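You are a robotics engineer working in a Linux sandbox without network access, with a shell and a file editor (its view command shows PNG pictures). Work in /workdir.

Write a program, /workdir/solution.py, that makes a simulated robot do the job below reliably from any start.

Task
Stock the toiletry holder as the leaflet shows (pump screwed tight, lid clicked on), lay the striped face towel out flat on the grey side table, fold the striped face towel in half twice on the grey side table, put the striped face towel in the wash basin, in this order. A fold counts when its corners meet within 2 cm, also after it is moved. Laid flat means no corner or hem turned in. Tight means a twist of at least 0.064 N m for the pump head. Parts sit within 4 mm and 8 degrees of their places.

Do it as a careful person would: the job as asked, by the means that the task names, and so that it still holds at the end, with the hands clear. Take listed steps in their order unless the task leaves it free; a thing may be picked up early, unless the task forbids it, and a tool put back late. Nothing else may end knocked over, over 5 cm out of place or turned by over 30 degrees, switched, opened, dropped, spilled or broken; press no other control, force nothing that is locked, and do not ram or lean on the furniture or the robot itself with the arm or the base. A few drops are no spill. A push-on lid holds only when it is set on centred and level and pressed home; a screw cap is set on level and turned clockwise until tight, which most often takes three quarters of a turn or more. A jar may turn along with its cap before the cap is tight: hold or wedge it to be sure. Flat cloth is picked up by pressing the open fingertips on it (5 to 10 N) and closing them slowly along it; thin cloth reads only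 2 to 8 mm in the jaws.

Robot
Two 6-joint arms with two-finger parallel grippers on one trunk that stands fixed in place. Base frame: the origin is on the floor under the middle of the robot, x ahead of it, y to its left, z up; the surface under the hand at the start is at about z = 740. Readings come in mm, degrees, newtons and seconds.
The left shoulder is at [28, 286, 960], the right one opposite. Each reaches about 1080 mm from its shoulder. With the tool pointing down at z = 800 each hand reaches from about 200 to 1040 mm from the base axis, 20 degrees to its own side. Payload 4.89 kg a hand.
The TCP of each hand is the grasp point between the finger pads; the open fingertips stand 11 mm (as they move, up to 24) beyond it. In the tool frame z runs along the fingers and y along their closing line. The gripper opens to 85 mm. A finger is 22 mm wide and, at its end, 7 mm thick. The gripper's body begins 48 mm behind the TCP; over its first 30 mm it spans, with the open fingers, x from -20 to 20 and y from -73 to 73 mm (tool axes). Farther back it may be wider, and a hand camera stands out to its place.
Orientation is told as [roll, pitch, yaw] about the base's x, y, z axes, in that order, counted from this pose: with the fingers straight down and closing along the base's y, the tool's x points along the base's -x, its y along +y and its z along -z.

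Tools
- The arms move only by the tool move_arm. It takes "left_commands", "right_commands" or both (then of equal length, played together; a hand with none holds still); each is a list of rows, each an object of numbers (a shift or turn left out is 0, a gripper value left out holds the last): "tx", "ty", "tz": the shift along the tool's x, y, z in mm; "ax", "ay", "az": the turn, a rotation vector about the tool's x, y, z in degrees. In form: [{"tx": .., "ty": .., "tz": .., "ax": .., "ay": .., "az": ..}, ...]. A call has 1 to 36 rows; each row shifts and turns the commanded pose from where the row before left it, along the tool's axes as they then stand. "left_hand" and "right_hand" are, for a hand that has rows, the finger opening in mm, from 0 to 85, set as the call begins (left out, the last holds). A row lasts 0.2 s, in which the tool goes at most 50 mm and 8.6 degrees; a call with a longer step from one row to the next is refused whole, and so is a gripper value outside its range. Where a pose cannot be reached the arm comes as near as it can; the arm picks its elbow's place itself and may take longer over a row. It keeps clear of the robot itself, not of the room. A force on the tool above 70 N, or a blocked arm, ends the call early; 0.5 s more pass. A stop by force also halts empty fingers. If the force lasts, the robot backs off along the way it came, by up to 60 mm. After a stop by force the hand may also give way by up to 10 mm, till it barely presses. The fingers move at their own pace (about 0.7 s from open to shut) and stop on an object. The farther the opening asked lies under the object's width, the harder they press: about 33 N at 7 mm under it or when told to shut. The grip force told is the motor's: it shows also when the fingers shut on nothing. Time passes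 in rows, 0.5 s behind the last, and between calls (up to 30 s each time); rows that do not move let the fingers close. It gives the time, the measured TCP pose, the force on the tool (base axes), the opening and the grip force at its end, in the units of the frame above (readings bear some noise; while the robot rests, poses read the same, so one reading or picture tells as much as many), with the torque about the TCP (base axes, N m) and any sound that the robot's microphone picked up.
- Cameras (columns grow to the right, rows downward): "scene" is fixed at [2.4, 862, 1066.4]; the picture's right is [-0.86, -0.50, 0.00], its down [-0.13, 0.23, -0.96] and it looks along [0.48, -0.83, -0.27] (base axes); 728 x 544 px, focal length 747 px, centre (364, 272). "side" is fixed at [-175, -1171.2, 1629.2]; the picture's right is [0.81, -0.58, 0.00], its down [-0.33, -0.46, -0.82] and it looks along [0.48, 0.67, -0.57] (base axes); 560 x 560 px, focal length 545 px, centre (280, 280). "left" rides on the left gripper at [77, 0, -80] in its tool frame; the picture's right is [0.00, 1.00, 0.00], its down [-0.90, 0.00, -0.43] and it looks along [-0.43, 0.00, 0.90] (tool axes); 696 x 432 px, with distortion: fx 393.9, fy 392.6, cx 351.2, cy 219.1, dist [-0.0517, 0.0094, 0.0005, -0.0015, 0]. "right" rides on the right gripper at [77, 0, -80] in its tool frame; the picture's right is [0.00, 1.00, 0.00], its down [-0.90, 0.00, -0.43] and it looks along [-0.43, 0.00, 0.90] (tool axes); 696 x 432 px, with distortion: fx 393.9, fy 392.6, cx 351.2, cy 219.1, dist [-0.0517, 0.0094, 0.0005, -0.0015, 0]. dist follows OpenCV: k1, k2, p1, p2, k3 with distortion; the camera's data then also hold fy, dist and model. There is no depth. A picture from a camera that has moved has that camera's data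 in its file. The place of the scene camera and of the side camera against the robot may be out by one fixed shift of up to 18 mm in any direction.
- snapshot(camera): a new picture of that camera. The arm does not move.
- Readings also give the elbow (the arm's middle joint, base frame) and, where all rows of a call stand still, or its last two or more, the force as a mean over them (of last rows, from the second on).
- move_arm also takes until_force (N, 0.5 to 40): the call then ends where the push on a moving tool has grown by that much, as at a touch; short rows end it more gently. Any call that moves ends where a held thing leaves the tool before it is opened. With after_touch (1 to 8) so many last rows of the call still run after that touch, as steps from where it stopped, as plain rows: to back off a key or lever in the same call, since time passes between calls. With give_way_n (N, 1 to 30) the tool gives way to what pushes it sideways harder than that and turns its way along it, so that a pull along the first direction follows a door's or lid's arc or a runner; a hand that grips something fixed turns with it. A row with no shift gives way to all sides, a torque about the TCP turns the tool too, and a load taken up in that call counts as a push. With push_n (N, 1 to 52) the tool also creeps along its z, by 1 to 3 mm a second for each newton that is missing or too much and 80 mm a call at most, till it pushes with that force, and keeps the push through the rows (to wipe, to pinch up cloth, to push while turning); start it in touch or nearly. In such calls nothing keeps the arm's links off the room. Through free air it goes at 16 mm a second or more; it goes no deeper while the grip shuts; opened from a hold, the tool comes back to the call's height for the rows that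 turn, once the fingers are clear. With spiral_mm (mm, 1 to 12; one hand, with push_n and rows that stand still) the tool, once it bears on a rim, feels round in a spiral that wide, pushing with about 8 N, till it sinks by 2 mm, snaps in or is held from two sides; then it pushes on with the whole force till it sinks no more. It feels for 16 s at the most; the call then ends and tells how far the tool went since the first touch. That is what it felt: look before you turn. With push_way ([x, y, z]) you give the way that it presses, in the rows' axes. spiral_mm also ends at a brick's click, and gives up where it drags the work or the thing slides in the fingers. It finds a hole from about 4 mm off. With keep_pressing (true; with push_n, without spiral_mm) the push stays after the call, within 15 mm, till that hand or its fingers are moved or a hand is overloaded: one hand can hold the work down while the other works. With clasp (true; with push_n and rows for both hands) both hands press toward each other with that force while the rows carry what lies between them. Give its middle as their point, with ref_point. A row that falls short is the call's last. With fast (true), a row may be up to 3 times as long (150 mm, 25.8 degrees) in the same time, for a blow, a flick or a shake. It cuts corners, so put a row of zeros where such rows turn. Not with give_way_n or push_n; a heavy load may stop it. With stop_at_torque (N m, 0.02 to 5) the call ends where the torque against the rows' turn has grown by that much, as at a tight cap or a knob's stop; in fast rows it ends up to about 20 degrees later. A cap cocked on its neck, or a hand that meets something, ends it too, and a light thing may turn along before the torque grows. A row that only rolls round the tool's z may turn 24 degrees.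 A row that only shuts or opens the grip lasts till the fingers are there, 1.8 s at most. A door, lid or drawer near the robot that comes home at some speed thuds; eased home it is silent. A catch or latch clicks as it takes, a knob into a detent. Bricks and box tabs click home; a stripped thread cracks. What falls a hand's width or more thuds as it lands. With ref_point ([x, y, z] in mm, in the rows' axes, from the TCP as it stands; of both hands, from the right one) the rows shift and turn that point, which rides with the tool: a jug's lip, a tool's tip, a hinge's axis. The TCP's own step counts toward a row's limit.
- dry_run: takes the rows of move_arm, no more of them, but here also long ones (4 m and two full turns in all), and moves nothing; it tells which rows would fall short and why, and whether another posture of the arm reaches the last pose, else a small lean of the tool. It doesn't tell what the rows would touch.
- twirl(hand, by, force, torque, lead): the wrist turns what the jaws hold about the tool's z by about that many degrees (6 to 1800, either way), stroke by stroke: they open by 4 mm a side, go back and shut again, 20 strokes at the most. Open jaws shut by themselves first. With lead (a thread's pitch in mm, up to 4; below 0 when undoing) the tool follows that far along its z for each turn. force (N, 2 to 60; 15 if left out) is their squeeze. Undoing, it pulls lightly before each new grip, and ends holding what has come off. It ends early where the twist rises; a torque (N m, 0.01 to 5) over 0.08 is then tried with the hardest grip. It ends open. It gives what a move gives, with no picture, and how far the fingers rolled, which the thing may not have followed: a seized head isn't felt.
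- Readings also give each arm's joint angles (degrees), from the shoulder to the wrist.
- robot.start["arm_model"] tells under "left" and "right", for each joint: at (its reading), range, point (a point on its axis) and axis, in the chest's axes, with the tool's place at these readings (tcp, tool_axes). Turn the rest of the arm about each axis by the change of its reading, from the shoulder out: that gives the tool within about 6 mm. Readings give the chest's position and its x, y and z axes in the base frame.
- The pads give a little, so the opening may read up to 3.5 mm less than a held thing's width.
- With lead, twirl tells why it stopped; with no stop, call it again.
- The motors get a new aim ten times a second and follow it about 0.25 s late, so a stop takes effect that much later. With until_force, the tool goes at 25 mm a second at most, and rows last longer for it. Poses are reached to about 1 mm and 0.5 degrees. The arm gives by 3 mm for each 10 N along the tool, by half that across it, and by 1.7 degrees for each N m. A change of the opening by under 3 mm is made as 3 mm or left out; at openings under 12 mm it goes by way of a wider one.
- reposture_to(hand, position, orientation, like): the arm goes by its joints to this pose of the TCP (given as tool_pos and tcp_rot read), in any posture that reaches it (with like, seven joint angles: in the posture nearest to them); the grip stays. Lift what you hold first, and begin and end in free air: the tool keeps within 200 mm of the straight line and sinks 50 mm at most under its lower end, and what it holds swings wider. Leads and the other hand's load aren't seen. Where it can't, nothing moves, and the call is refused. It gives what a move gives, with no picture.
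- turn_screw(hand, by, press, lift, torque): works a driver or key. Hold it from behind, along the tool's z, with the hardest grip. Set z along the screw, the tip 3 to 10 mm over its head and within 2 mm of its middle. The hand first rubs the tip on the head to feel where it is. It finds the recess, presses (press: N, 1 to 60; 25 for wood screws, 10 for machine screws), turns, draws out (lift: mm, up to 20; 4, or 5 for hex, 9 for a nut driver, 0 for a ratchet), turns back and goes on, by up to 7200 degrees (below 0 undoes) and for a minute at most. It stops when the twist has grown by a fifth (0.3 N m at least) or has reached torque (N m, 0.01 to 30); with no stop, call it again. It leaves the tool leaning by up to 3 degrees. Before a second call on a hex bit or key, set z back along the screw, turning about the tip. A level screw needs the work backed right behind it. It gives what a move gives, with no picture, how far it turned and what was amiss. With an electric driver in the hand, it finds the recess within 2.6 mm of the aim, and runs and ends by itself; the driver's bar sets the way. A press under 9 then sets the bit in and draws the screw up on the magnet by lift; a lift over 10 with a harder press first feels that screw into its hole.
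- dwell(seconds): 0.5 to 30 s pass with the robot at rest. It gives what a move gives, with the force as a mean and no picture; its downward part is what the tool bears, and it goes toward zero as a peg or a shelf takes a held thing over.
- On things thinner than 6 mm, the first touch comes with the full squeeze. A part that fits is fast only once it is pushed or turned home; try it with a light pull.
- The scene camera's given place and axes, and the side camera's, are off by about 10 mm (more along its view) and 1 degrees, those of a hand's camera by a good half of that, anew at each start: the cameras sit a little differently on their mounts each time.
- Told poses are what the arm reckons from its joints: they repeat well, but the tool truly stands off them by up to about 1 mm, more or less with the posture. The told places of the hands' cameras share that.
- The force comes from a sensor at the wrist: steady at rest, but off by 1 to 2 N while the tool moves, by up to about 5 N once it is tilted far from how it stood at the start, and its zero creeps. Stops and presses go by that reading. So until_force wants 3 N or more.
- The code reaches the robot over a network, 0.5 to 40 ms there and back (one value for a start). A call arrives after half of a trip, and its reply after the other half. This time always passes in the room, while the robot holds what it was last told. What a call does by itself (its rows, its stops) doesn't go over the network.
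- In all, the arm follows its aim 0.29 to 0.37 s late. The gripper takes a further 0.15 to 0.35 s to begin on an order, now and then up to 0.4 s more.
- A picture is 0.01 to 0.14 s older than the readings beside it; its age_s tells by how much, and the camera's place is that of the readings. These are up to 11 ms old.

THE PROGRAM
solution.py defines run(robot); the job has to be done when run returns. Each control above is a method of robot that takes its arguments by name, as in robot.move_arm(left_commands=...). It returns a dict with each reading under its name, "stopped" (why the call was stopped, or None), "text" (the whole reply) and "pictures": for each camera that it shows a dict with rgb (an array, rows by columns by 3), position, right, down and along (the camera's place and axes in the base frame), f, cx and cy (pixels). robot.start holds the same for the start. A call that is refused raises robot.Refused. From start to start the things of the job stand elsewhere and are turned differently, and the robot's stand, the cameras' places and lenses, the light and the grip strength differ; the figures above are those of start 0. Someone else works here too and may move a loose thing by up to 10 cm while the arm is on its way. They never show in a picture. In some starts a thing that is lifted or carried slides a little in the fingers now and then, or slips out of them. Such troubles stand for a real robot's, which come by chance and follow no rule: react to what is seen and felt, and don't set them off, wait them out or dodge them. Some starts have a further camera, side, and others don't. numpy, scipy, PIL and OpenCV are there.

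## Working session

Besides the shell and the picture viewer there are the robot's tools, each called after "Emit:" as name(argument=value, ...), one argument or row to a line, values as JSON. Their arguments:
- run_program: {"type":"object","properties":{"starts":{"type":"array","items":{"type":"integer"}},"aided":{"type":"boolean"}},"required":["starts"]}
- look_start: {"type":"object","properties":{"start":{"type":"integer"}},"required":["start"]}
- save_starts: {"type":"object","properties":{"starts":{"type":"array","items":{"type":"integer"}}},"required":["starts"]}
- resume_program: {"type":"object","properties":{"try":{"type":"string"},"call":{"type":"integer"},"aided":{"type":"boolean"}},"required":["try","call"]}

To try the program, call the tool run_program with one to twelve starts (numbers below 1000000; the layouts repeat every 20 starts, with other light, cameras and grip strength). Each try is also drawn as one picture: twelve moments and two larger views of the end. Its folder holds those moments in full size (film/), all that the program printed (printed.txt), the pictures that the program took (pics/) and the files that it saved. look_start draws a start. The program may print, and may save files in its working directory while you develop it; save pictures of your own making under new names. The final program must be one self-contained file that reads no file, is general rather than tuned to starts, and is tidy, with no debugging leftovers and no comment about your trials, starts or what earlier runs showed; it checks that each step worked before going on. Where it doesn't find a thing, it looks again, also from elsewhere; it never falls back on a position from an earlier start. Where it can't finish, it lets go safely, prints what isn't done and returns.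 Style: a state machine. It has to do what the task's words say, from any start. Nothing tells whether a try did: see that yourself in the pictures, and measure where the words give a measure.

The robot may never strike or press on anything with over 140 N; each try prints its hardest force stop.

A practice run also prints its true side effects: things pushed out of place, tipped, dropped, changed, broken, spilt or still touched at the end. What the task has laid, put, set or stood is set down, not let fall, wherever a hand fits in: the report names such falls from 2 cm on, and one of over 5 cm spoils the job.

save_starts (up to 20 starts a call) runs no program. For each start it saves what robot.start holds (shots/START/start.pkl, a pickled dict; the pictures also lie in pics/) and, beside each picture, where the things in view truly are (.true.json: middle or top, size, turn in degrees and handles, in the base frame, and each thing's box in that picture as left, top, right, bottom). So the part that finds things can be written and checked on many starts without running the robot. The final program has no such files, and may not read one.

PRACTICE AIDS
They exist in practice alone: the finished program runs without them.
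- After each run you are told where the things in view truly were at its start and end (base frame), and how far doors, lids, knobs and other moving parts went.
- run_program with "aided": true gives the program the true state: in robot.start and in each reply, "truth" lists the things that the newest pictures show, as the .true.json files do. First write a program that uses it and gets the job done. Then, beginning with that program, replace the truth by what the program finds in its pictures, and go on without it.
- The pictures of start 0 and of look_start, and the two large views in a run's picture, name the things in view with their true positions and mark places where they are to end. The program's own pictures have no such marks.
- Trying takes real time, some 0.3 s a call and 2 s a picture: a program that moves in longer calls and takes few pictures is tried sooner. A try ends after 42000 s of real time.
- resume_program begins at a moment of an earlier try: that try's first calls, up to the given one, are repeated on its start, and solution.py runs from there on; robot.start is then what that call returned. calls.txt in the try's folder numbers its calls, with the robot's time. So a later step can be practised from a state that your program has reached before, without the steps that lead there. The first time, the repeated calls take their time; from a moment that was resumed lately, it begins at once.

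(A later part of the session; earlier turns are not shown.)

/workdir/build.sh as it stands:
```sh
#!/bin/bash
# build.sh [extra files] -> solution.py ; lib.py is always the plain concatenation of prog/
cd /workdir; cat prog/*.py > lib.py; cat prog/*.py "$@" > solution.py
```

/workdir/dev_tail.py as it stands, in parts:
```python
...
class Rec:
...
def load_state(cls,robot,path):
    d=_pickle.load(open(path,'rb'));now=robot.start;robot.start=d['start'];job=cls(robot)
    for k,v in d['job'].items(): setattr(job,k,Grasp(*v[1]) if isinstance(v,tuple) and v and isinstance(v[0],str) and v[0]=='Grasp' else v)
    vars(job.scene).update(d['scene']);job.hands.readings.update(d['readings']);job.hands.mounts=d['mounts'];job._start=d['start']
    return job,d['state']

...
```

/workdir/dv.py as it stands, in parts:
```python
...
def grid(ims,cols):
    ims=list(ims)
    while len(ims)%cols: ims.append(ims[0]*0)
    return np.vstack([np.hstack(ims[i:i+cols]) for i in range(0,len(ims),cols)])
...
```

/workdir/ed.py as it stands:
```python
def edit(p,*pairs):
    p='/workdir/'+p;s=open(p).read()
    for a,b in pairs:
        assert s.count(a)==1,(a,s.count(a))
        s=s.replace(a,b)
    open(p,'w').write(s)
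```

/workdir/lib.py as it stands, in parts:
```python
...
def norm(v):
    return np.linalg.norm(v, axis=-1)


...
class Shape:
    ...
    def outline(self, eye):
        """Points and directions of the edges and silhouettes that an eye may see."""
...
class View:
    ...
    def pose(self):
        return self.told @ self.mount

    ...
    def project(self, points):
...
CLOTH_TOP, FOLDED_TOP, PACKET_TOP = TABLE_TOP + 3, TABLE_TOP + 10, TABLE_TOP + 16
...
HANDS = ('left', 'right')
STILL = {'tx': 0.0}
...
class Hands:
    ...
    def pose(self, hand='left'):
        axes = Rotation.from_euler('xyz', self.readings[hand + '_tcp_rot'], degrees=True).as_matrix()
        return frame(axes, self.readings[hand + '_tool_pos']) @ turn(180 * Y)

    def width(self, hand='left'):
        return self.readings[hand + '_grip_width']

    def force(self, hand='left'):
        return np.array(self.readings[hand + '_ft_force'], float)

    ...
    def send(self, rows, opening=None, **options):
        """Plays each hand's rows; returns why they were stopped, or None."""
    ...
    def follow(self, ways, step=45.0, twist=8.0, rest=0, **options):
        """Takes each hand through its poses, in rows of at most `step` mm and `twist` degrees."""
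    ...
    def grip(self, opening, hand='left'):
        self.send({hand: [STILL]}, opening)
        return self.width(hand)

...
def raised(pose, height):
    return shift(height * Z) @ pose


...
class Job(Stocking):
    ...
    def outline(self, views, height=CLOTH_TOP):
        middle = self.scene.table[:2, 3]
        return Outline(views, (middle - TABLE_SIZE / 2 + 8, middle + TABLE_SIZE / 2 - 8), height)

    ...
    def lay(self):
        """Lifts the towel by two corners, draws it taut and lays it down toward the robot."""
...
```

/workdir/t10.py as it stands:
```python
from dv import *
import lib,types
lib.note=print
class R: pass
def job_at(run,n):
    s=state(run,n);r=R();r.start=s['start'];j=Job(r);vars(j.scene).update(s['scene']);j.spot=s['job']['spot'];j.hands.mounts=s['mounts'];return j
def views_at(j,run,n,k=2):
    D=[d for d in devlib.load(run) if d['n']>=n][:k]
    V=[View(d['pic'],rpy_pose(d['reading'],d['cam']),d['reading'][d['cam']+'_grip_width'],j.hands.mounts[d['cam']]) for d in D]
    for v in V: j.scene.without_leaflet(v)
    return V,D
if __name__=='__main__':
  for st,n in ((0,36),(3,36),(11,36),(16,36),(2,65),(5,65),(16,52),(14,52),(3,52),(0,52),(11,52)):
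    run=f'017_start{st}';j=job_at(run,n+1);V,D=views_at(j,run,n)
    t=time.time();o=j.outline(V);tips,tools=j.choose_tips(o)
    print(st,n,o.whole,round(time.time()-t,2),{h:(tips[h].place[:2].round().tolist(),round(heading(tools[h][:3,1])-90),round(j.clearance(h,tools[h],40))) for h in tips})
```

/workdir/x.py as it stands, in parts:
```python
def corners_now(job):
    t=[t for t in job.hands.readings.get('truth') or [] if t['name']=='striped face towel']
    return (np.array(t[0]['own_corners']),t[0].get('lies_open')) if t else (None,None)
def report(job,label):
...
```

```bash
cd /workdir; python - <<'E'
import json,glob,numpy as np
for l in open('runs/030_start74/log.jsonl'):
    d=json.loads(l)
    if d['n'] in(267,268): r=d['reply'];print(d['n'],r['left_grip_width'],r['left_grip_force'],r['right_grip_width'],r['right_grip_force'],r['stopped'],r['text'][:200].replace('\n','|'))
# all cases: width between 1 and 13 with grip force small
for run in sorted(glob.glob('runs/030_*')+glob.glob('runs/027_*')):
    F=[];low=[]
    for l in open(run+'/log.jsonl'):
        d=json.loads(l);r=d['reply']
        for h in('left','right'):
            if d['name']=='move_arm' and 1<r[h+'_grip_width']<13.5:
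                F.append(r[h+'_grip_force'])
                if r[h+'_grip_force']<8: low.append((d['n'],h[0],r[h+'_grip_width'],r[h+'_grip_force']))
    print(run,len(F),np.percentile(F,[0,10,50,100]).round(1) if F else '',low[:8])
E
for s in 61 67 73; do echo; echo $s; sed -n '/== spread/,/== fold_long/p' runs/030_start$s/notes.txt | grep "towel\|chosen\|pinched\|taut\|>>\|!!" | cut -c1-150; done
```

```text
267 4.4 27.3 5.3 7.1 None time: 421.8|left_tool_pos: [507.6, 128.4, 766.3]|left_tcp_rot: [-9.2, 0.0, 34.0]|left_ft_force: [0.7, -1.4, 7.1]|left_moment: [-0.07, -0.04, 0.02]|left_grip_width: 4.4|left_grip_force: 27.3|left_joint
268 2.7 28.2 4.1 3.7 None time: 425.4|left_tool_pos: [788.9, 79.9, 1045.1]|left_tcp_rot: [0.3, 0.1, 60.3]|left_ft_force: [-0.1, 0.4, 0.0]|left_moment: [-0.08, -0.01, 0.01]|left_grip_width: 2.7|left_grip_force: 28.2|left_joint 
runs/027_start40 177 [ 5.8 20.7 23.7 24.5] [(290, 'r', 8.5, 7.4), (291, 'r', 8.1, 5.8), (293, 'r', 8.1, 5.8)]
runs/027_start41 32 [18.6 18.7 22.4 23.3] []
runs/027_start43 0  []
runs/027_start44 23 [14.6 15.9 20.7 21.2] []
runs/027_start46 186 [ 9.2 26.5 33.8 34.7] []
runs/027_start50 166 [ 4.6 43.1 43.7 44.5] [(250, 'r', 4.4, 7.5), (251, 'r', 3.5, 4.6)]
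runs/027_start51 28 [26.5 28.3 31.5 32.1] []
runs/027_start53 0  []
runs/027_start54 10 [34.9 35.2 35.6 36.2] []
runs/027_start55 23 [25.7 29.8 36.6 39.2] []
runs/027_start58 29 [14.7 29.2 35.6 36.4] []
runs/027_start59 28 [15.4 25.2 40.6 41.6] []
runs/030_start61 84 [ 7.  37.9 40.7 41.6] [(326, 'r', 3.1, 7.0)]
runs/030_start62 29 [16.7 31.4 40.1 41.3] []
runs/030_start63 24 [ 9.4 27.5 30.8 31.5] []
runs/030_start65 26 [19.5 20.8 24.7 25.2] []
runs/030_start67 58 [ 5.4 34.3 37.7 38.5] [(250, 'r', 2.9, 5.4)]
runs/030_start68 23 [ 6.9  7.  33.8 37. ] [(253, 'r', 3.2, 7.0), (254, 'r', 3.2, 7.1), (255, 'r', 3.2, 7.0), (256, 'r', 3.2, 6.9)]
runs/030_start69 24 [ 2.9  5.1 23.2 24.3] [(288, 'r', 6.4, 4.0), (289, 'r', 6.4, 2.9), (292, 'r', 6.4, 3.2), (306, 'r', 7.6, 7.6)]
runs/030_start72 29 [ 6.4  7.4 20.8 24.2] [(310, 'r', 3.5, 6.9), (311, 'r', 3.5, 7.2), (312, 'r', 3.5, 7.4), (313, 'r', 3.5, 6.4)]
runs/030_start73 70 [ 2.2 22.2 23.7 24.4] [(291, 'r', 2.3, 2.2)]
runs/030_start74 350 [ 0.4 27.3 27.8 28.9] [(267, 'r', 5.3, 7.1), (268, 'r', 4.1, 3.7), (761, 'r', 10.9, 0.4)]
runs/030_start76 24 [30.8 33.7 41.6 42.3] []
runs/030_start77 24 [18.1 23.3 28.6 29.3] []

61
  towel True 31547.5 [[371.4, -6.5], [394.2, -216.9], [505.7, -246.8], [532.1, -18.3]] 147.8 [196. 226.]
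  chosen {'left': (371.0, -7.0, 38), 'right': (508.0, -245.0, -153)} []
  pinched [(2.5, [1.0, -1.1, -0.4]), (3.1, [-0.2, 0.3, 1.3])]
  >> lay (516,35,3) (474,-168,6) (575,-269,10) (550,-21,226) spread 310 0.23
  >> trail (488,58,3) (469,-165,4) (586,-213,11) (353,59,10) spread 358 0.36
  towel True 39969.5 [[350.4, 62.9], [480.0, -236.0], [595.1, -218.7], [556.5, 39.9]] 145.8 [205. 315.]
  chosen {'left': (350.0, 63.0, 48), 'right': (557.0, 40.0, -70)} []
  pinched [(2.5, [1.9, -1.5, -0.4]), (4.0, [-1.0, 1.3, 3.1])]
  taut 209 [ -0.9 -18.9   0. ] [ 0.4 18.2 -0.4] 1.9 3.7
  >> lay (315,-192,8) (611,-238,11) (592,-46,3) (272,-54,4) spread 386 0.62
  towel True 72553.5 [[269.9, -53.0], [280.6, -256.4], [604.6, -268.7], [595.5, -44.1]] 104.8 [258. 339.]
  chosen {'left': (595.0, -44.0, -225)} []
  pinched [(2.5, [-0.2, -1.3, -0.6])]
  >> trail (408,-228,3) (555,-118,10) (352,53,10) (676,-196,3) spread 409 0.52
  towel True 58221.5 [[344.8, 56.4], [424.0, -321.3], [682.1, -196.9], [347.9, 54.6]] 144.7 [297. 368.]
  chosen {'left': (349.0, 51.0, 35)} []
  pinched [(3.1, [1.7, -1.2, 0.9])]
  >> trail (473,-293,3) (535,-80,26) (332,62,10) (457,-220,2) spread 382 0.5
  towel True 55502.5 [[320.0, 71.9], [479.4, -342.9], [590.4, -289.1], [525.5, -48.5]] 149.9 [182. 431.]
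  chosen {'left': (327.0, 61.0, 47), 'right': (468.0, -347.0, -14)} []
  pinched [(4.0, [0.1, -1.4, 1.3]), (4.0, [0.7, 1.6, 5.0])]
  taut 424 [ 0.  -1.2 -0.4] [ 0.6  0.8 -0.5] 3.7 4.0
  >> lay (340,-320,3) (480,-113,6) (322,85,7) (551,-260,4) spread 414 0.62
  towel True 71003.5 [[305.0, 80.6], [313.3, -368.1], [554.6, -261.6], [315.9, 93.1]] 141.8 [295. 420.]
  chosen {'left': (321.0, 84.0, -231), 'right': (555.0, -262.0, -100)} []
  pinched [(4.7, [0.5, -1.9, -1.1]), (2.5, [-0.7, 0.4, 0.4])]
  taut 401 [ 0.  -3.3 -0.2] [ 1.6  1.8 -0.4] 4.7 2.5
  >> lay (582,-299,5) (433,87,3) (235,51,15) (312,-347,8) spread 493 0.86
  towel True 99196.0 [[229.2, 59.8], [309.9, -351.6], [585.4, -301.2], [444.4, 98.0]] 46.3 [278. 420.]
  chosen {'left': (444.0, 98.0, 8), 'right': (585.0, -301.0, -121)} []
  pinched [(2.8, [0.8, -0.5, 3.7]), (2.5, [-0.7, 0.8, 0.5])]
  taut 395 [-0.3 -2.1  0. ] [ 0.4  1.1 -0.1] 2.5 2.5
  >> lay (308,-342,3) (276,59,10) (504,89,3) (583,-319,3) spread 487 0.93
  towel True 107291.5 [[272.5, 62.2], [306.9, -344.1], [584.5, -322.7], [505.2, 90.4]] 29.4 [280. 421.]
  chosen {'left': (505.0, 90.0, -237), 'right': (584.0, -323.0, -129)} []
  pinched [(2.5, [-1.1, -1.9, -0.7]), (3.1, [-0.7, 0.8, 0.2])]
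  taut 393 [-0.2 -2.8 -0.3] [0.5 1.3 0.1] 2.5 2.8
  >> lay (583,-344,3) (574,71,3) (303,62,4) (313,-343,16) spread 493 1.0
  towel True 116858.5 [[300.0, 64.1], [304.9, -348.8], [586.5, -346.3], [576.7, 72.6]] 8.3 [287. 422.]

67
  towel True 30261.5 [[440.6, 40.0], [465.2, -165.7], [570.1, -199.2], [587.9, 22.5]] 154.6 [204. 214.]
  chosen {'left': (441.0, 40.0, 29), 'right': (573.0, -197.0, -148)} []
  pinched [(2.3, [1.4, -1.3, -0.3]), (2.9, [-0.2, -0.0, 0.0])]
  >> lay (604,25,3) (530,-136,2) (582,-221,3) (553,27,172) spread 250 0.25
  >> trail (593,35,3) (530,-136,2) (585,-207,8) (455,112,15) spread 344 0.36
  towel True 39896.5 [[451.9, 117.1], [470.0, -197.7], [580.8, -210.8], [595.1, 25.0]] 150.1 [179. 311.]
  chosen {'left': (452.0, 118.0, 28), 'right': (579.0, -205.0, -132)} []
  pinched [(2.3, [1.6, -0.7, -0.4]), (2.0, [0.6, 1.1, 1.6])]
  >> lay (802,154,52) (580,-148,8) (594,-167,11) (726,63,293) spread 382 0.33
  >> trail (680,214,7) (579,-150,8) (594,-169,11) (437,102,11) spread 393 0.55
  towel True 60994.0 [[432.6, 104.2], [596.0, -169.3], [706.0, -196.7], [679.5, 216.6]] 128.0 [276. 384.]
  chosen {'left': (679.0, 217.0, -198), 'right': (705.0, -197.0, -150)} []
  pinched [(2.9, [1.2, -2.1, 4.8]), (4.9, [-0.0, 1.7, 1.7])]
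  taut 424 [ 0.2  0.  -0.4] [ 0.1  1.3 -0.5] 2.3 4.3
  >> lay (402,126,7) (519,-266,9) (506,-364,3) (655,24,3) spread 501 0.74
  towel True 83004.0 [[397.6, 129.7], [380.7, -315.4], [505.3, -364.8], [654.4, 24.2]] 106.3 [276. 427.]
  chosen {'left': (398.0, 130.0, 28), 'right': (654.0, 24.0, -66)} []
  pinched [(2.3, [2.5, -1.6, -0.3]), (3.2, [-1.1, -0.7, -0.8])]
  taut 243 [-0.2 -1.8 -0.4] [ 0.4  3.3 -0.3] 2.3 3.2
  >> lay (414,38,8) (708,35,4) (702,-242,5) (403,-204,8) spread 402 0.69
  towel True 76684.5 [[412.9, 46.0], [400.6, -206.2], [700.0, -242.5], [706.0, 35.6]] 89.2 [282. 300.]
  chosen {'left': (401.0, -206.0, -242), 'right': (700.0, -243.0, -137)} []
  pinched [(3.2, [1.3, 0.9, -0.6]), (2.3, [0.4, 0.4, -0.7])]
  taut 388 [-0.3 -1.3 -0.5] [ 0.2  2.1 -0.6] 2.3 2.3
  >> lay (680,112,3) (666,-305,3) (400,-303,7) (403,103,9) spread 501 0.98
  towel True 111733.5 [[399.5, 106.2], [395.6, -303.5], [664.5, -304.9], [678.6, 113.1]] 11.4 [282. 419.]

73
  towel True 32334.5 [[379.7, 73.6], [404.3, -129.3], [511.0, -161.4], [536.8, 57.7]] 155.1 [205. 217.]
  chosen {'left': (380.0, 74.0, 33), 'right': (512.0, -160.0, -153)} []
  pinched [(2.3, [0.5, -0.6, 0.4]), (2.3, [0.3, 0.5, 0.1])]
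  >> lay (537,54,3) (470,-99,2) (508,-178,3) (386,64,100) spread 271 0.31
  >> trail (552,67,4) (470,-98,3) (498,-172,12) (404,165,12) spread 350 0.39
  towel True 44727.5 [[399.2, 167.2], [404.4, -145.3], [496.5, -172.7], [552.9, 62.6]] 147.8 [198. 325.]
  chosen {'left': (401.0, 162.0, 28), 'right': (404.0, -145.0, -66)} []
  pinched [(2.9, [1.2, -0.3, -0.1]), (5.2, [2.0, 0.2, 5.0])]
  taut 411 [ 0.3 -2.3  0.1] [-1.   2.6 -0.3] 2.9 4.4
  >> lay (611,106,3) (491,-292,3) (349,-247,28) (340,159,10) spread 476 0.84
  towel True 97436.0 [[334.2, 159.6], [338.4, -255.6], [491.7, -294.6], [613.1, 108.6]] 69.5 [282. 419.]
  chosen {'left': (334.0, 160.0, 40), 'right': (338.0, -256.0, -47)} []
  pinched [(3.1, [0.7, -0.4, -0.4]), (8.3, [0.7, 0.8, 5.3])]
  taut 396 [ 0.1 -1.9 -0.7] [-0.5  2.6 -0.4] 2.9 6.0
  >> lay (624,85,3) (477,-304,3) (334,-249,30) (356,157,10) spread 477 0.84
  towel True 96631.0 [[352.3, 159.9], [323.9, -256.4], [476.9, -307.5], [626.4, 88.1]] 70.6 [282. 422.]
  chosen {'left': (352.0, 160.0, 37), 'right': (626.0, 88.0, -60)} []
  pinched [(2.9, [2.7, -1.0, 0.1]), (2.3, [-1.4, -0.1, -0.5])]
  taut 241 [ 0.2 -0.9 -0.3] [-0.5  2.1 -0.1] 2.9 1.6
  >> lay (682,-20,201) (695,186,3) (544,-1,53) (673,76,433) spread 240 0.16
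  >> trail (591,27,24) (656,165,3) (684,-42,4) (385,154,15) spread 358 0.37
  towel False 39283.5 [[394.4, 167.3], [378.1, 157.2], [683.3, -42.6], [700.0, 166.5]] 171.9 [191. 372.]
  chosen {'left': (384.0, 156.0, 77), 'right': (684.0, -43.0, -4)} []
  pinched [(5.2, [1.7, -0.6, 1.7]), (2.9, [1.0, 1.5, 0.5])]
  taut 380 [ 0.2 -1.7 -0.3] [-0.7  3.1 -0.1] 4.7 2.9
  >> lay (576,193,7) (630,-220,3) (355,-237,9) (332,171,8) spread 492 0.96
  towel True 111330.0 [[324.3, 175.8], [350.7, -241.0], [633.3, -222.7], [576.1, 193.4]] 18.3 [283. 422.]
  chosen {'left': (576.0, 192.0, -228), 'right': (633.0, -223.0, -131)} []
  pinched [(0.0, [-0.6, -1.1, 0.0]), (3.6, [-0.3, 1.6, -0.6])]
!! the fingers did not catch the cloth
  towel True 112893.0 [[318.8, 166.0], [360.7, -245.1], [637.0, -224.2], [581.8, 184.1]] 16.2 [282. 424.]
  chosen {'left': (582.0, 184.0, -211), 'right': (637.0, -224.0, -130)} []
  pinched [(3.1, [-0.4, -1.0, 0.2]), (3.1, [-0.2, 0.8, -1.0])]
  taut 393 [ 0.1 -2.3 -0.2] [-1.   3.3 -0.1] 2.9 3.1
  >> lay (351,170,4) (354,-236,15) (623,-240,3) (625,176,3) spread 493 1.0
  towel True 115830.5 [[347.1, 170.6], [347.0, -245.1], [624.9, -241.6], [623.8, 177.9]] 8.7 [285. 421.]
```

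```bash
cd /workdir; python - <<'E'
import json,glob,numpy as np
for run in sorted(glob.glob('runs/030_*')+glob.glob('runs/027_*')+glob.glob('runs/026_*')):
    L=[json.loads(l) for l in open(run+'/log.jsonl')];out=[]
    for i,d in enumerate(L):
        a=d['args']
        if d['name']=='move_arm' and 'push_n' in a and (a.get('left_hand')==0 or a.get('right_hand')==0):
            r=d['reply'];nx=L[i+1]['reply']
            s='/'.join(f"{r[h+'_grip_width']:.0f}:{r[h+'_grip_force']:.0f}>{nx[h+'_grip_force']:.0f}" if h+'_hand' in a else '-' for h in('left','right'))
            out.append(s+f"({r['time']-L[i-1]['reply']['time']:.1f})")
    print(run[5:],*out[:6])
E
```

```text
026_start0 3:33>33/3:33>33(1.7) 2:32>32/4:32>33(1.5) 4:28>28/4:32>33(1.8) -/7:27>24(2.5) -/9:30>29(3.6) -/9:33>33(2.1)
026_start1 2:39>39/3:10>0(5.6) 2:39>39/6:39>39(1.6) 2:38>38/3:39>39(1.8) 4:39>39/4:39>39(2.2) -/7:23>21(2.3) -/10:37>33(3.4)
026_start10 2:44>44/3:44>44(1.8) 4:44>43/4:44>44(1.9) -/6:38>34(2.5) -/11:40>38(3.2) -/11:41>39(3.6)
026_start11 4:6>27/4:33>33(5.7) 2:32>33/-(1.5) 3:33>33/5:33>33(1.5) 5:33>33/2:32>32(1.7) 2:32>33/3:33>33(1.7)
026_start14 2:44>44/3:44>44(1.7) 4:44>44/4:44>44(2.3) -/6:32>30(2.3) -/10:36>33(3.3) -/11:44>44(3.4)
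026_start15 3:37>37/3:36>36(1.9) 4:37>37/3:29>29(2.0) -/8:24>21(2.4) -/12:37>35(4.1) -/13:37>35(4.4)
026_start18 3:31>31/7:17>31(2.6) 4:31>31/4:30>31(2.0) -/8:24>20(2.1) -/9:30>30(3.8) -/9:32>28(3.6)
026_start2 3:26>26/4:27>26(1.7) 5:27>27/3:27>27(1.5) -/3:26>26(1.7) 4:27>27/4:27>26(1.7) 2:27>27/3:27>27(1.4) 4:27>27/4:26>27(2.2)
026_start3 3:33>0/0:24>0(2.0) 4:34>34/3:34>34(1.6) 7:34>34/3:34>34(1.6) 4:33>34/3:34>34(1.6) 4:34>34/4:34>34(2.2) -/7:29>27(3.0)
026_start4 3:20>20/5:6>3(5.7) 5:20>19/6:8>20(5.6) -/8:16>13(2.7) -/28:11>19(2.2) -/25:11>20(1.9)
026_start5 3:35>35/3:35>35(1.4) 4:35>35/4:34>35(1.8) -/7:23>22(2.8) -/10:30>27(3.2) -/12:35>34(2.2)
026_start7 3:29>29/4:28>28(2.8) 4:29>29/5:18>18(3.9) -/8:27>23(3.2) -/12:28>23(3.2) -/12:28>25(3.2)
027_start40 3:24>24/3:24>24(1.7) 4:24>24/4:24>24(2.3) -/8:7>6(2.8) -/10:21>19(2.6) -/10:22>18(2.0) 4:24>24/5:24>24(1.7)
027_start41 3:23>23/4:23>23(1.5) 4:22>22/4:22>23(2.3) -/8:20>19(2.4) -/10:22>21(3.3) -/10:23>20(3.4)
027_start43
027_start44 3:21>21/3:21>21(2.5) 5:21>21/5:21>21(2.3) -/8:16>15(2.9) -/10:19>18(3.5)
027_start46 3:34>34/4:12>10(5.6) 4:33>34/4:34>34(1.8) -/8:22>19(1.6) -/8:26>25(2.0) -/14:34>33(2.6) 3:34>34/4:33>34(2.6)
027_start50 2:44>43/4:8>5(5.7) 2:44>44/6:44>44(1.7) 3:44>44/2:44>44(1.5) 4:44>44/4:44>44(2.1) -/6:34>32(2.3) -/9:35>32(3.4)
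027_start51 3:32>32/3:32>31(1.8) 4:32>32/4:32>32(1.4) -/11:31>29(3.1) -/9:29>27(3.3)
027_start53
027_start54
027_start55 2:39>38/3:38>39(1.8) 4:32>32/4:34>30(1.8) -/8:30>26(1.8) -/8:38>37(2.5)
027_start58 2:36>36/4:36>36(1.7) 0:27>0/3:36>0(1.9) 4:36>36/4:36>36(1.5) -/7:17>15(2.3) -/9:36>36(2.5)
027_start59 3:41>41/2:41>41(1.8) 4:41>41/4:41>41(2.2) -/7:18>15(5.7) -/8:32>30(3.4)
030_start61 2:41>41/3:7>33(5.7) 2:41>41/4:40>41(1.4) 2:41>41/-(1.4) 3:41>41/-(1.4) 4:41>41/4:40>41(1.4) 5:41>41/2:41>41(1.7)
030_start62 3:41>40/3:41>40(1.5) 4:41>41/4:41>41(1.4) -/8:21>17(5.7) -/10:35>34(3.3)
030_start63 3:31>32/6:9>31(5.7) 4:31>31/4:31>31(2.4) -/9:31>31(2.1) -/11:31>28(3.5)
030_start65 3:24>25/3:25>25(3.0) 4:25>25/5:25>25(1.7) -/12:25>22(2.1) -/12:22>20(3.5)
030_start67 2:38>38/3:5>31(5.6) 2:38>38/2:38>30(1.6) 3:38>38/5:38>38(1.6) 2:38>38/3:38>37(1.5) 3:38>38/2:38>38(1.4) 4:38>38/4:38>38(1.8)
030_start68 2:36>37/3:7>7(5.7) 4:37>37/4:36>37(2.2) -/8:26>20(2.4) -/8:34>31(3.2)
030_start69 3:24>24/3:23>23(2.7) 4:24>24/6:4>3(5.7) -/8:9>8(3.0) -/10:23>21(3.8)
030_start72 3:24>24/4:8>7(5.7) 4:23>23/5:24>24(2.2) -/8:20>17(2.6) -/10:21>19(3.8)
030_start73 2:24>24/2:2>1(5.6) 3:24>24/5:24>23(1.4) 3:24>23/8:23>24(1.6) 3:24>23/2:24>24(1.8) 5:24>24/3:24>24(1.4) 0:18>0/4:24>0(2.0)
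030_start74 4:27>28/5:7>4(5.6) 2:28>28/4:28>28(1.4) 8:27>28/3:28>28(1.4) -/3:27>28(1.5) 5:28>28/5:28>28(1.4) 3:28>28/4:28>28(1.5)
030_start76 2:42>41/2:42>42(1.6) 4:42>42/4:42>42(2.6) -/7:33>31(2.3) -/10:38>36(3.3)
030_start77 3:29>29/4:29>29(1.4) 4:29>29/4:28>29(2.5) -/8:22>18(2.4) -/9:28>26(3.5)
```

```bash
cd /workdir; python - <<'E'
import json,glob,numpy as np
for run in sorted(glob.glob('runs/030_*')+glob.glob('runs/027_*')+glob.glob('runs/026_*')):
    L=[json.loads(l) for l in open(run+'/log.jsonl')];out=[]
    for i,d in enumerate(L):
        a=d['args']
        if d['name']=='move_arm' and 'push_n' in a and (a.get('left_hand')==0 or a.get('right_hand')==0):
            r=d['reply'];dt=r['time']-L[i-1]['reply']['time']
            H=[h for h in('left','right') if h+'_hand' in a]
            if dt>5 or min(r[h+'_grip_force'] for h in H)<15:
                h=min(H,key=lambda h:r[h+'_grip_force'])
                M=[x for x in L[i:i+9] if x['name']=='move_arm'][:6]
                print(run[5:],d['n'],h[0],f'{dt:.1f}',r['stopped'],'before',L[i-1]['reply'][h+'_ft_force'],L[i-1]['reply'][h+'_tool_pos'][2],'after',r[h+'_ft_force'],r[h+'_tool_pos'][2],'|',*[f"{x['reply'][h+'_grip_width']:.1f}:{x['reply'][h+'_grip_force']:.0f}" for x in M],'|',(M[1]['reply']['stopped'] or '')[:40])
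                last=r['text']
print(last)
E
```

```text
026_start1 44 r 5.6 None before [-0.3, -1.5, 5.2] 768.3 after [-0.5, -1.6, 8.2] 766.7 | 3.2:10 0.4:0 60.0:0 60.0:0 85.2:0 85.2:0 | stopped in row 15 (right hand): the held
026_start11 52 l 5.7 None before [-0.8, 0.2, 5.2] 765.3 after [-0.4, 0.1, 7.1] 766.9 | 3.6:6 0.0:27 60.5:0 60.5:0 85.2:0 85.2:0 | stopped in row 7 (left hand): the held t
026_start4 48 r 5.7 None before [-0.8, -1.1, 5.7] 768.7 after [-1.3, -0.7, 6.7] 766.2 | 4.7:6 3.6:3 3.6:4 3.6:4 4.4:6 24.4:0 | 
026_start4 66 r 5.6 None before [0.5, -0.6, 5.2] 764.9 after [-0.2, -0.2, 5.4] 767.4 | 6.0:8 4.7:20 4.7:20 23.7:0 23.7:0 23.7:0 | 
026_start4 113 r 2.2 None before [-3.7, -0.2, 11.6] 757.2 after [3.6, -7.0, 30.7] 768.7 | 28.3:11 14.3:19 14.3:18 14.3:18 50.4:0 50.4:0 | 
026_start4 127 r 1.9 None before [-4.0, -0.4, 12.5] 757.1 after [4.5, -5.7, 29.1] 769.2 | 25.2:11 13.5:20 13.3:20 13.5:20 50.4:0 50.4:0 | 
027_start40 290 r 2.8 None before [0.8, -1.1, 1.9] 764.9 after [1.1, -2.0, 6.7] 768.4 | 8.5:7 8.1:6 8.1:6 30.0:0 30.0:0 30.0:0 | 
027_start46 273 r 5.6 None before [0.0, 0.3, 3.0] 767.2 after [-0.8, -0.8, 7.8] 766.2 | 4.1:12 3.6:10 3.6:10 3.6:9 3.6:10 23.7:0 | 
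027_start50 250 r 5.7 None before [0.1, 0.7, 4.2] 768.0 after [-0.2, -0.2, 7.0] 770.4 | 4.4:8 3.5:5 60.1:0 85.1:0 85.1:0 85.1:0 | 
027_start50 675 r 5.7 None before [0.3, -0.1, 3.8] 763.7 after [2.2, -0.2, 7.2] 768.1 | 7.3:23 6.8:20 6.8:20 29.7:0 29.7:0 29.7:0 | 
027_start59 309 r 5.7 None before [-1.2, -0.2, 4.9] 763.8 after [0.0, 1.3, 7.3] 768.2 | 7.2:18 6.8:15 6.8:16 29.5:0 29.5:0 29.5:0 | 
030_start61 326 r 5.7 None before [-0.5, -1.2, 6.2] 769.5 after [0.2, -0.9, 6.7] 768.1 | 3.1:7 0.0:33 60.5:0 60.5:0 85.2:0 85.2:0 | stopped in row 11 (right hand): the held
030_start62 334 r 5.7 None before [-1.8, -0.2, 7.3] 763.9 after [0.0, -1.0, 6.6] 768.7 | 7.6:21 6.8:17 6.8:17 30.0:0 29.6:0 29.6:0 | 
030_start63 295 r 5.7 None before [-0.2, -0.6, 3.9] 774.5 after [-0.7, 2.1, 7.7] 774.8 | 6.3:9 2.8:31 2.8:31 2.8:31 2.8:30 23.4:0 | 
030_start67 250 r 5.6 None before [0.3, -0.4, 4.3] 767.9 after [-0.3, 0.8, 5.9] 766.8 | 2.9:5 0.0:31 60.3:0 60.3:0 85.3:0 85.3:0 | stopped in row 8 (right hand): the held 
030_start68 253 r 5.7 None before [-0.3, -1.7, 4.1] 769.2 after [-0.2, -2.7, 7.7] 766.4 | 3.2:7 3.2:7 3.2:7 3.2:7 0.0:11 24.0:0 | 
030_start69 288 r 5.7 None before [0.0, -0.2, 5.4] 764.8 after [-0.6, 0.2, 7.0] 767.1 | 6.4:4 6.4:3 6.4:3 24.4:0 24.4:0 24.4:0 | 
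030_start69 305 r 3.0 None before [-1.4, -0.4, 8.5] 763.6 after [0.7, 0.9, 8.0] 768.1 | 8.4:9 7.6:8 7.6:8 29.6:0 29.6:0 29.6:0 | 
030_start72 309 r 5.7 None before [-0.8, 0.5, 1.6] 766.4 after [-1.9, 0.2, 7.7] 766.1 | 4.1:8 3.5:7 3.5:7 3.5:7 3.5:6 23.5:0 | 
030_start73 291 r 5.6 None before [-1.2, 0.5, 5.3] 769.8 after [-0.6, 1.8, 7.2] 766.9 | 2.3:2 0.8:1 60.3:0 60.3:0 85.3:0 85.3:0 | stopped in row 3 (right hand): the held 
030_start73 432 r 2.1 None before [-1.0, 0.3, 5.1] 765.1 after [-2.7, 1.8, 7.9] 767.0 | 5.2:13 4.4:24 4.4:23 23.7:0 23.7:0 23.7:0 | 
030_start74 267 r 5.6 None before [-0.1, -0.3, 2.8] 768.6 after [-1.5, 0.3, 7.0] 766.7 | 5.3:7 4.1:4 60.4:0 85.2:0 85.2:0 85.2:0 | 
030_start74 761 r 1.0 stopped in row 1 (right hand): the force on the tool passed its limit at 70 N (the readings are from after the stop); the commanded pose is now the measured one before [0.0, 0.2, 6.7] 773.8 after [-0.2, 0.5, -0.2] 772.4 | 10.9:0 37.2:0 37.2:0 29.9:0 29.9:0 29.9:0 | 
time: 1218.7
left_tool_pos: [420.3, 520.3, 1100.7]
left_tcp_rot: [0.1, 0.1, -0.1]
left_ft_force: [-0.3, 0.9, 0.5]
left_moment: [-0.14, -0.04, 0.01]
left_grip_width: 50.3
left_grip_force: 0.1
left_joint angles: [-36.5, -19.5, 0.0, 112.1, 92.5, 90.1, -36.5]
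left_elbow: [-50.0, 329.9, 1361.0]
right_tool_pos: [501.6, -295.9, 772.4]
right_tcp_rot: [5.3, -0.1, -1.6]
right_ft_force: [-0.2, 0.5, -0.2]
right_moment: [-0.03, 0.04, 0.0]
right_grip_width: 10.9
right_grip_force: 0.4
right_joint angles: [-4.2, 20.1, 0.0, 131.7, 151.7, 84.7, -2.6]
right_elbow: [205.9, -424.0, 1358.9]
right joints allow a turn about the tool's z of: [170.0, -170.0]
chest position: [-0.2, 0.1, 960.0]
chest axes: [[1.0, 0.0, 0.0], [0.0, 1.0, 0.0], [0.0, 0.0, 1.0]]
stops so far: 3, the hardest at 75 N
stopped in row 1 (right hand): the force on the tool passed its limit at 70 N (the readings are from after the stop); the commanded pose is now the measured one
```

```bash
cd /workdir; cat xr.py xs.py; ls runs/030_start67/state_25* runs/030_start73/state_29* runs/030_start61/state_32*; sed -n 249,253p runs/030_start67/calls.txt | cut -c1-200
```

```text
def run(robot):
    global STACK_PINCH
    robot=Rec(robot)
    job,state=load_state(Job,robot,'/workdir/runs/027_start46/state_333_stow.pkl')
    STACK_PINCH=Pinch(60,20,12,10,7.5)
    hands=job.hands
    towel=job.see_towel(job.spot + (-68, 100, 0), 350, PACKET_TOP)
    near_left, near_right, _, _ = towel.corners()
    inward = carry(turn(42 * Z), unit(near_right - near_left));yaw = heading(inward) + 90
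    tool = pinch_pose(near_left+SIDE*across(inward), inward, yaw, PIN)
    job.pinch({'right': tool}, {'right': near_left}, PIN, PACKET_TOP);report(job,'pinched')
    start = place_of(hands.pose('right'));note('start',start,near_left,inward)
    job.move(tip_pose(start+10*inward,63,yaw),hand='right',step=30)
    for run_,h in ((40,110),(63,165),(100,240)):
        job.move(tip_pose(start+run_*inward,h,yaw),hand='right',step=30,rest=1)
        v=job.towel_view('right');report(job,'up')
        pts=near_left + np.arange(0, 80,5)[:, None, None] * inward + np.arange(-6, 7)[:, None] * across(inward)
        note(np.round(map_of([v], CLOTH_TOP - PACKET_TOP, yellowness, pts.astype(np.float32)).mean(1),1))
PIN=Pinch(62,22,12,10,7.5);SIDE=-3
runs/030_start61/state_326_lay.pkl
runs/030_start61/state_327_trail.pkl
runs/030_start67/state_250_lay.pkl
runs/030_start67/state_251_trail.pkl
runs/030_start67/state_257_spread.pkl
runs/030_start73/state_291_lay.pkl
runs/030_start73/state_292_trail.pkl
runs/030_start73/state_298_spread.pkl
249 359.5 s move_arm
250 365.1 s move_arm
251 367.2 s move_arm
252 368.6 s move_arm
253 369.8 s move_arm
```

```bash
cd /workdir; cat > xr.py <<'E'
import glob as _glob
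def _which(robot):
    t=robot.start['time']
    C=[]
    for run,n in CASES:
        for l in open(f'/workdir/runs/{run}/log.jsonl'):
            d=_json.loads(l)
            if d['n']==n: C.append((abs(d['reply']['time']-t)+norm(np.subtract(d['reply']['right_tool_pos'],robot.start['right_tool_pos'])),run,n));break
    return min(C)[1:]
CASES=[('030_start67',250),('030_start73',291),('030_start61',326)]
def run(robot):
    name,n=_which(robot)
    robot=Rec(robot)
    job,state=load_state(Job,robot,f'/workdir/runs/{name}/state_{n}_lay.pkl')
    hands=job.hands
    def say(w): print(name,w,hands.readings['time'],[(hands.width(h),hands.readings[h+'_grip_force'],hands.force(h)[2],hands.readings[h+'_tool_pos'][2]) for h in HANDS])
    hands.readings.update({k:v for k,v in _START.items() if k!='pictures'})
    say('start')
    weak=lambda: hands.readings['right_grip_force']<15
    hands.send({'right':[STILL]},0);say('plain shut')
    if weak(): hands.send({'right':[STILL]},0,push_n=3);say('shut with push 3')
    if weak(): hands.follow({'right':[raised(hands.pose('right'),4)]},opening=0,rest=2);say('raised 4')
    if weak(): hands.send({'right':[STILL]},0);say('plain shut')
    hands.follow({h:[raised(hands.pose(h),100)] for h in HANDS},step=35);say('lifted');report(job,'lifted')
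    print(corners_now(job))
_r=run
def run(robot):
    global _START
    _START=dict(robot.start);_r(robot)
E
./build.sh dev_tail.py x.py xr.py
```

```text
(no output)
```

Emit:
resume_program(
  try="030_start67",
  call=250,
  aided=true,
)

```text
start 67: the program ran to its end; ended at 370 s after 5 calls; force stops 0; side effects: wc basin was pushed out of place; wc towel is still touched; picture: runs/031_start67/film.png
truly, at the start (base frame, mm): toiletry holder middle [603.0, 315.0, 762.0], turned 84.0 degrees; body wash bottle middle [478.0, 372.0, 787.0], turned -170.0 degrees; soap dish middle [490.0, 195.0, 755.0], turned -90.0 degrees; guest soap middle [378.0, 392.0, 757.0], turned -84.0 degrees; sipping beaker middle [337.0, 178.0, 779.0], turned 29.0 degrees; pump head middle [463.0, 285.0, 765.0], turned 145.0 degrees; spout lid middle [402.0, 275.0, 761.0], turned -176.0 degrees; striped face towel middle [532.0, -88.0, 765.0], its own corners [[589.0, 22.0, 743.0], [528.0, -136.0, 742.0], [576.0, -199.0, 743.0], [443.0, 39.0, 746.0]], 28% lying open; grey side table top [660.0, -70.0, 740.0], turned -90.0 degrees; basin top [563.0, -416.0, 744.0], turned -95.0 degrees; pump stand middle [490.0, 281.0, 771.0], turned -90.0 degrees; toiletry board middle [510.0, 275.0, 743.0], turned -90.0 degrees; bed bath leaflet middle [879.0, -57.0, 873.0], turned -89.0 degrees; wash basin middle [563.0, -416.0, 765.0], turned -95.0 degrees; green school t-shirt middle [828.0, 295.0, 772.0], its own corners (two of the hem, then the upper outer ends) [[749.0, 290.0, 741.0], [821.0, 298.0, 741.0], [877.0, 196.0, 741.0], [773.0, 372.0, 741.0]], the middle of its top edge [912.0, 272.0, 745.0], 20% lying open
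truly, at the end (base frame, mm): toiletry holder middle [603.0, 316.0, 762.0], turned 83.0 degrees; body wash bottle middle [594.0, 237.0, 796.0], turned 171.0 degrees; soap dish middle [602.0, 311.0, 763.0], turned -97.0 degrees; guest soap middle [601.0, 312.0, 777.0], turned -97.0 degrees; sipping beaker middle [611.0, 391.0, 787.0], turned 14.0 degrees; pump head middle [594.0, 241.0, 826.0], turned -178.0 degrees; spout lid middle [612.0, 391.0, 829.0], turned -160.0 degrees; striped face towel middle [530.0, -91.0, 772.0], its own corners [[592.0, 22.0, 743.0], [529.0, -135.0, 742.0], [565.0, -193.0, 841.0], [446.0, 30.0, 847.0]], 30% lying open; grey side table top [660.0, -70.0, 740.0], turned -90.0 degrees; basin top [557.0, -477.0, 744.0], turned -90.0 degrees; pump stand middle [490.0, 281.0, 771.0], turned -90.0 degrees; toiletry board middle [510.0, 275.0, 743.0], turned -90.0 degrees; wash basin middle [557.0, -477.0, 765.0], turned -90.0 degrees; bed bath leaflet middle [879.0, -57.0, 873.0], turned -89.0 degrees; folded green t-shirt middle [660.0, -384.0, 562.0], turned -89.0 degrees; folded green t-shirt middle [670.0, -380.0, 541.0], turned -91.0 degrees
truly, parts that move: art kit box left front ear turns from 90 (shut) to 0 (open) degrees: -0 at the start, -0 to -0 on the way, -0 at the end
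030_start67 start 365.1 [(2.3, 38.2, np.float64(7.4), 766.5), (2.9, 5.6, np.float64(5.9), 766.9)]
030_start67 plain shut 366.0 [(2.3, 37.2, np.float64(7.3), 766.5), (2.9, 5.7, np.float64(5.7), 766.9)]
030_start67 shut with push 3 366.8 [(2.3, 37.8, np.float64(7.4), 766.5), (2.9, 5.9, np.float64(5.7), 766.9)]
030_start67 raised 4 368.0 [(2.3, 38.2, np.float64(7.4), 766.5), (2.9, 5.7, np.float64(-0.4), 769.1)]
030_start67 plain shut 368.8 [(2.3, 38.2, np.float64(7.6), 766.5), (2.9, 4.5, np.float64(-0.3), 769.2)]
030_start67 lifted 369.9 [(2.3, 37.5, np.float64(-0.5), 863.7), (2.9, 4.9, np.float64(-0.5), 868.4)]
(array([[ 592.,   22.,  743.],
       [ 529., -135.,  742.],
       [ 565., -193.,  841.],
       [ 446.,   30.,  847.]]), 0.3)
```

```bash
cd /workdir; python - <<'E'
from ed import edit
edit('xr.py',("""    hands.send({'right':[STILL]},0);say('plain shut')
    if weak(): hands.send({'right':[STILL]},0,push_n=3);say('shut with push 3')
    if weak(): hands.follow({'right':[raised(hands.pose('right'),4)]},opening=0,rest=2);say('raised 4')
    if weak(): hands.send({'right':[STILL]},0);say('plain shut')
""","""    hands.grip(hands.width('right')+5,'right');say('opened')
    hands.grip(0,'right');say('plain shut')
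    if weak():
        hands.grip(14,'right');say('opened 14')
        hands.grip(0,'right');say('plain shut')
"""),("""    print(corners_now(job))
""","""    print(corners_now(job)[0].tolist())
    print(job.lay());say('laid');print(corners_now(job)[0].tolist(),corners_now(job)[1])
"""),("hands.force(h)[2],hands","float(hands.force(h)[2]),hands"))
E
./build.sh dev_tail.py x.py xr.py
```

```text
(no output)
```

Emit:
resume_program(
  try="030_start67",
  call=250,
  aided=true,
)

```text
start 67: the program ran to its end; ended at 372 s after 4 calls; force stops 0; side effects: wc basin was pushed out of place; wc towel is still touched; picture: runs/032_start67/film.png
truly, at the start (base frame, mm): toiletry holder middle [603.0, 315.0, 762.0], turned 84.0 degrees; body wash bottle middle [478.0, 372.0, 787.0], turned -170.0 degrees; soap dish middle [490.0, 195.0, 755.0], turned -90.0 degrees; guest soap middle [378.0, 392.0, 757.0], turned -84.0 degrees; sipping beaker middle [337.0, 178.0, 779.0], turned 29.0 degrees; pump head middle [463.0, 285.0, 765.0], turned 145.0 degrees; spout lid middle [402.0, 275.0, 761.0], turned -176.0 degrees; striped face towel middle [532.0, -88.0, 765.0], its own corners [[589.0, 22.0, 743.0], [528.0, -136.0, 742.0], [576.0, -199.0, 743.0], [443.0, 39.0, 746.0]], 28% lying open; grey side table top [660.0, -70.0, 740.0], turned -90.0 degrees; basin top [563.0, -416.0, 744.0], turned -95.0 degrees; pump stand middle [490.0, 281.0, 771.0], turned -90.0 degrees; toiletry board middle [510.0, 275.0, 743.0], turned -90.0 degrees; bed bath leaflet middle [879.0, -57.0, 873.0], turned -89.0 degrees; wash basin middle [563.0, -416.0, 765.0], turned -95.0 degrees; green school t-shirt middle [828.0, 295.0, 772.0], its own corners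 (two of the hem, then the upper outer ends) [[749.0, 290.0, 741.0], [821.0, 298.0, 741.0], [877.0, 196.0, 741.0], [773.0, 372.0, 741.0]], the middle of its top edge [912.0, 272.0, 745.0], 20% lying open
truly, at the end (base frame, mm): toiletry holder middle [603.0, 316.0, 762.0], turned 83.0 degrees; body wash bottle middle [594.0, 237.0, 796.0], turned 171.0 degrees; soap dish middle [602.0, 311.0, 763.0], turned -97.0 degrees; guest soap middle [601.0, 312.0, 777.0], turned -97.0 degrees; sipping beaker middle [611.0, 391.0, 787.0], turned 14.0 degrees; pump head middle [594.0, 241.0, 826.0], turned -178.0 degrees; spout lid middle [612.0, 391.0, 829.0], turned -160.0 degrees; striped face towel middle [572.0, -73.0, 795.0], its own corners [[559.0, 87.0, 743.0], [525.0, -123.0, 745.0], [605.0, -242.0, 743.0], [577.0, 26.0, 985.0]], 23% lying open; grey side table top [660.0, -70.0, 740.0], turned -90.0 degrees; basin top [557.0, -477.0, 744.0], turned -90.0 degrees; bed bath leaflet middle [879.0, -57.0, 873.0], turned -89.0 degrees; pump stand middle [490.0, 281.0, 771.0], turned -90.0 degrees; toiletry board middle [510.0, 275.0, 743.0], turned -90.0 degrees; wash basin middle [557.0, -477.0, 765.0], turned -90.0 degrees; green school t-shirt middle [828.0, 295.0, 772.0], its own corners (two of the hem, then the upper outer ends) [[749.0, 290.0, 741.0], [821.0, 298.0, 741.0], [877.0, 196.0, 741.0], [773.0, 372.0, 741.0]], the middle of its top edge [912.0, 272.0, 745.0], 20% lying open
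030_start67 start 365.1 [(2.3, 38.2, 7.4, 766.5), (2.9, 5.6, 5.9, 766.9)]
030_start67 opened 367.2 [(2.3, 37.2, 7.4, 766.5), (8.1, 0.1, 0.5, 768.1)]
030_start67 plain shut 368.4 [(2.3, 37.7, 7.4, 766.5), (2.0, 23.3, 1.3, 767.7)]
030_start67 lifted 369.6 [(2.3, 37.8, -0.6, 863.9), (2.0, 23.2, -1.1, 864.6)]
[[592.0, 22.0, 743.0], [529.0, -135.0, 742.0], [565.0, -191.0, 838.0], [446.0, 30.0, 847.0]]
trail
030_start67 laid 371.9 [(2.3, 37.5, -0.4, 1001.8), (0.0, 9.5, -0.6, 1002.1)]
[[559.0, 87.0, 743.0], [525.0, -123.0, 745.0], [605.0, -242.0, 743.0], [577.0, 26.0, 985.0]] 0.23
```

```bash
cd /workdir; for r in runs/027_* runs/030_*; do grep -B1 '>> finish' $r/notes.txt | grep -v '^--' | sed 's/.*spread/spread/' | tr '\n' ' ' | sed "s|^|$r|"; echo; done | grep final | cut -c1-200; export OMP_NUM_THREADS=1; cat > t39.py <<'E'
from t10 import *
ims=[]
for st in (74,68,62,67,72,77):
    run=f'030_start{st}'
    n=int(sorted(glob.glob(f'runs/{run}/state_*_finish.pkl'))[0].split('state_')[1].split('_')[0])
    j=job_at(run,n);V,D=views_at(j,run,n+1,1);v=V[0]
    o=j.outline(V,PACKET_TOP+4)
    im=cv2.resize(v.rgb[:,:,::-1],None,fx=2,fy=2,interpolation=cv2.INTER_CUBIC)
    for u in (v.project(o.points[::4])+.5)*2: cv2.circle(im,tuple(int(a) for a in u),1,(255,0,0),-1)
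    for c in D[0]['truth']['striped face towel']['own_corners']: cv2.circle(im,tuple(int(a) for a in (v.project(np.array(c,float))+.5)*2),3,(0,0,255),-1)
    c=(v.project(o.middle)*2).astype(int);im=cv2.copyMakeBorder(im,300,300,300,300,0)
    ims.append(im[c[1]+30:c[1]+570,c[0]+80:c[0]+520])
cv2.imwrite('v/final030.png',grid(ims,3))
E
python t39.py
```

```text
runs/027_start40  final True [154. 192.] 27343.0 [124.55  93.66] spread 15 23   final True [151. 191.] 27067.5 [109.19  87.95] spread 9 16 
runs/027_start41  final True [155. 193.] 27243.5 [111.52  88.03] spread 8 16 
runs/027_start44  final True [144. 205.] 27923.5 [110.65  83.16] spread 19 21 
runs/027_start46  final True [168. 219.] 28506.0 [110.49  89.35] spread 159 0.26   final True [170. 213.] 27337.0 [110.38  86.83] spread 128 0.27 
runs/027_start50  final True [144. 195.] 26152.5 [104.79  82.4 ] spread 19 22 
runs/027_start51  final True [153. 196.] 27280.5 [103.89  91.76] spread 11 20 
runs/027_start55  final True [152. 194.] 27704.0 [121.98  84.65] spread 17 19 
runs/027_start58  final True [146. 194.] 26356.0 [104.82 104.48] spread 11 18 
runs/027_start59  final True [152. 190.] 26696.0 [109.8  82.4] spread 8 19 
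runs/030_start61  final True [155. 200.] 28325.5 [111.23 104.85] spread 17 20 
runs/030_start62  final True [144. 204.] 27607.5 [123.54  82.12] spread 17 24 
runs/030_start63  final True [156. 205.] 28310.0 [130.07  87.39] spread 5 16 
runs/030_start65  final True [146. 212.] 28361.5 [131.41  79.87] spread 13 21 
runs/030_start67  final True [150. 196.] 27588.5 [117.31  77.67] spread 18 25 
runs/030_start68  final True [146. 192.] 26284.5 [111.52  82.35] spread 22 24 
runs/030_start69  final True [152. 190.] 26957.5 [113.79  81.06] spread 10 18 
runs/030_start72  final True [151. 197.] 27776.5 [111.88  86.64] spread 17 20 
runs/030_start73  final True [151. 194.] 27660.0 [122.16  85.07] spread 12 19 
runs/030_start74  final True [127. 203.] 23245.0 [122.05  70.77] spread 14 21 
runs/030_start76  final True [155. 201.] 28092.5 [128.03  78.99] spread 13 20 
runs/030_start77  final True [144. 203.] 27466.5 [111.12  85.85] spread 17 20 
```

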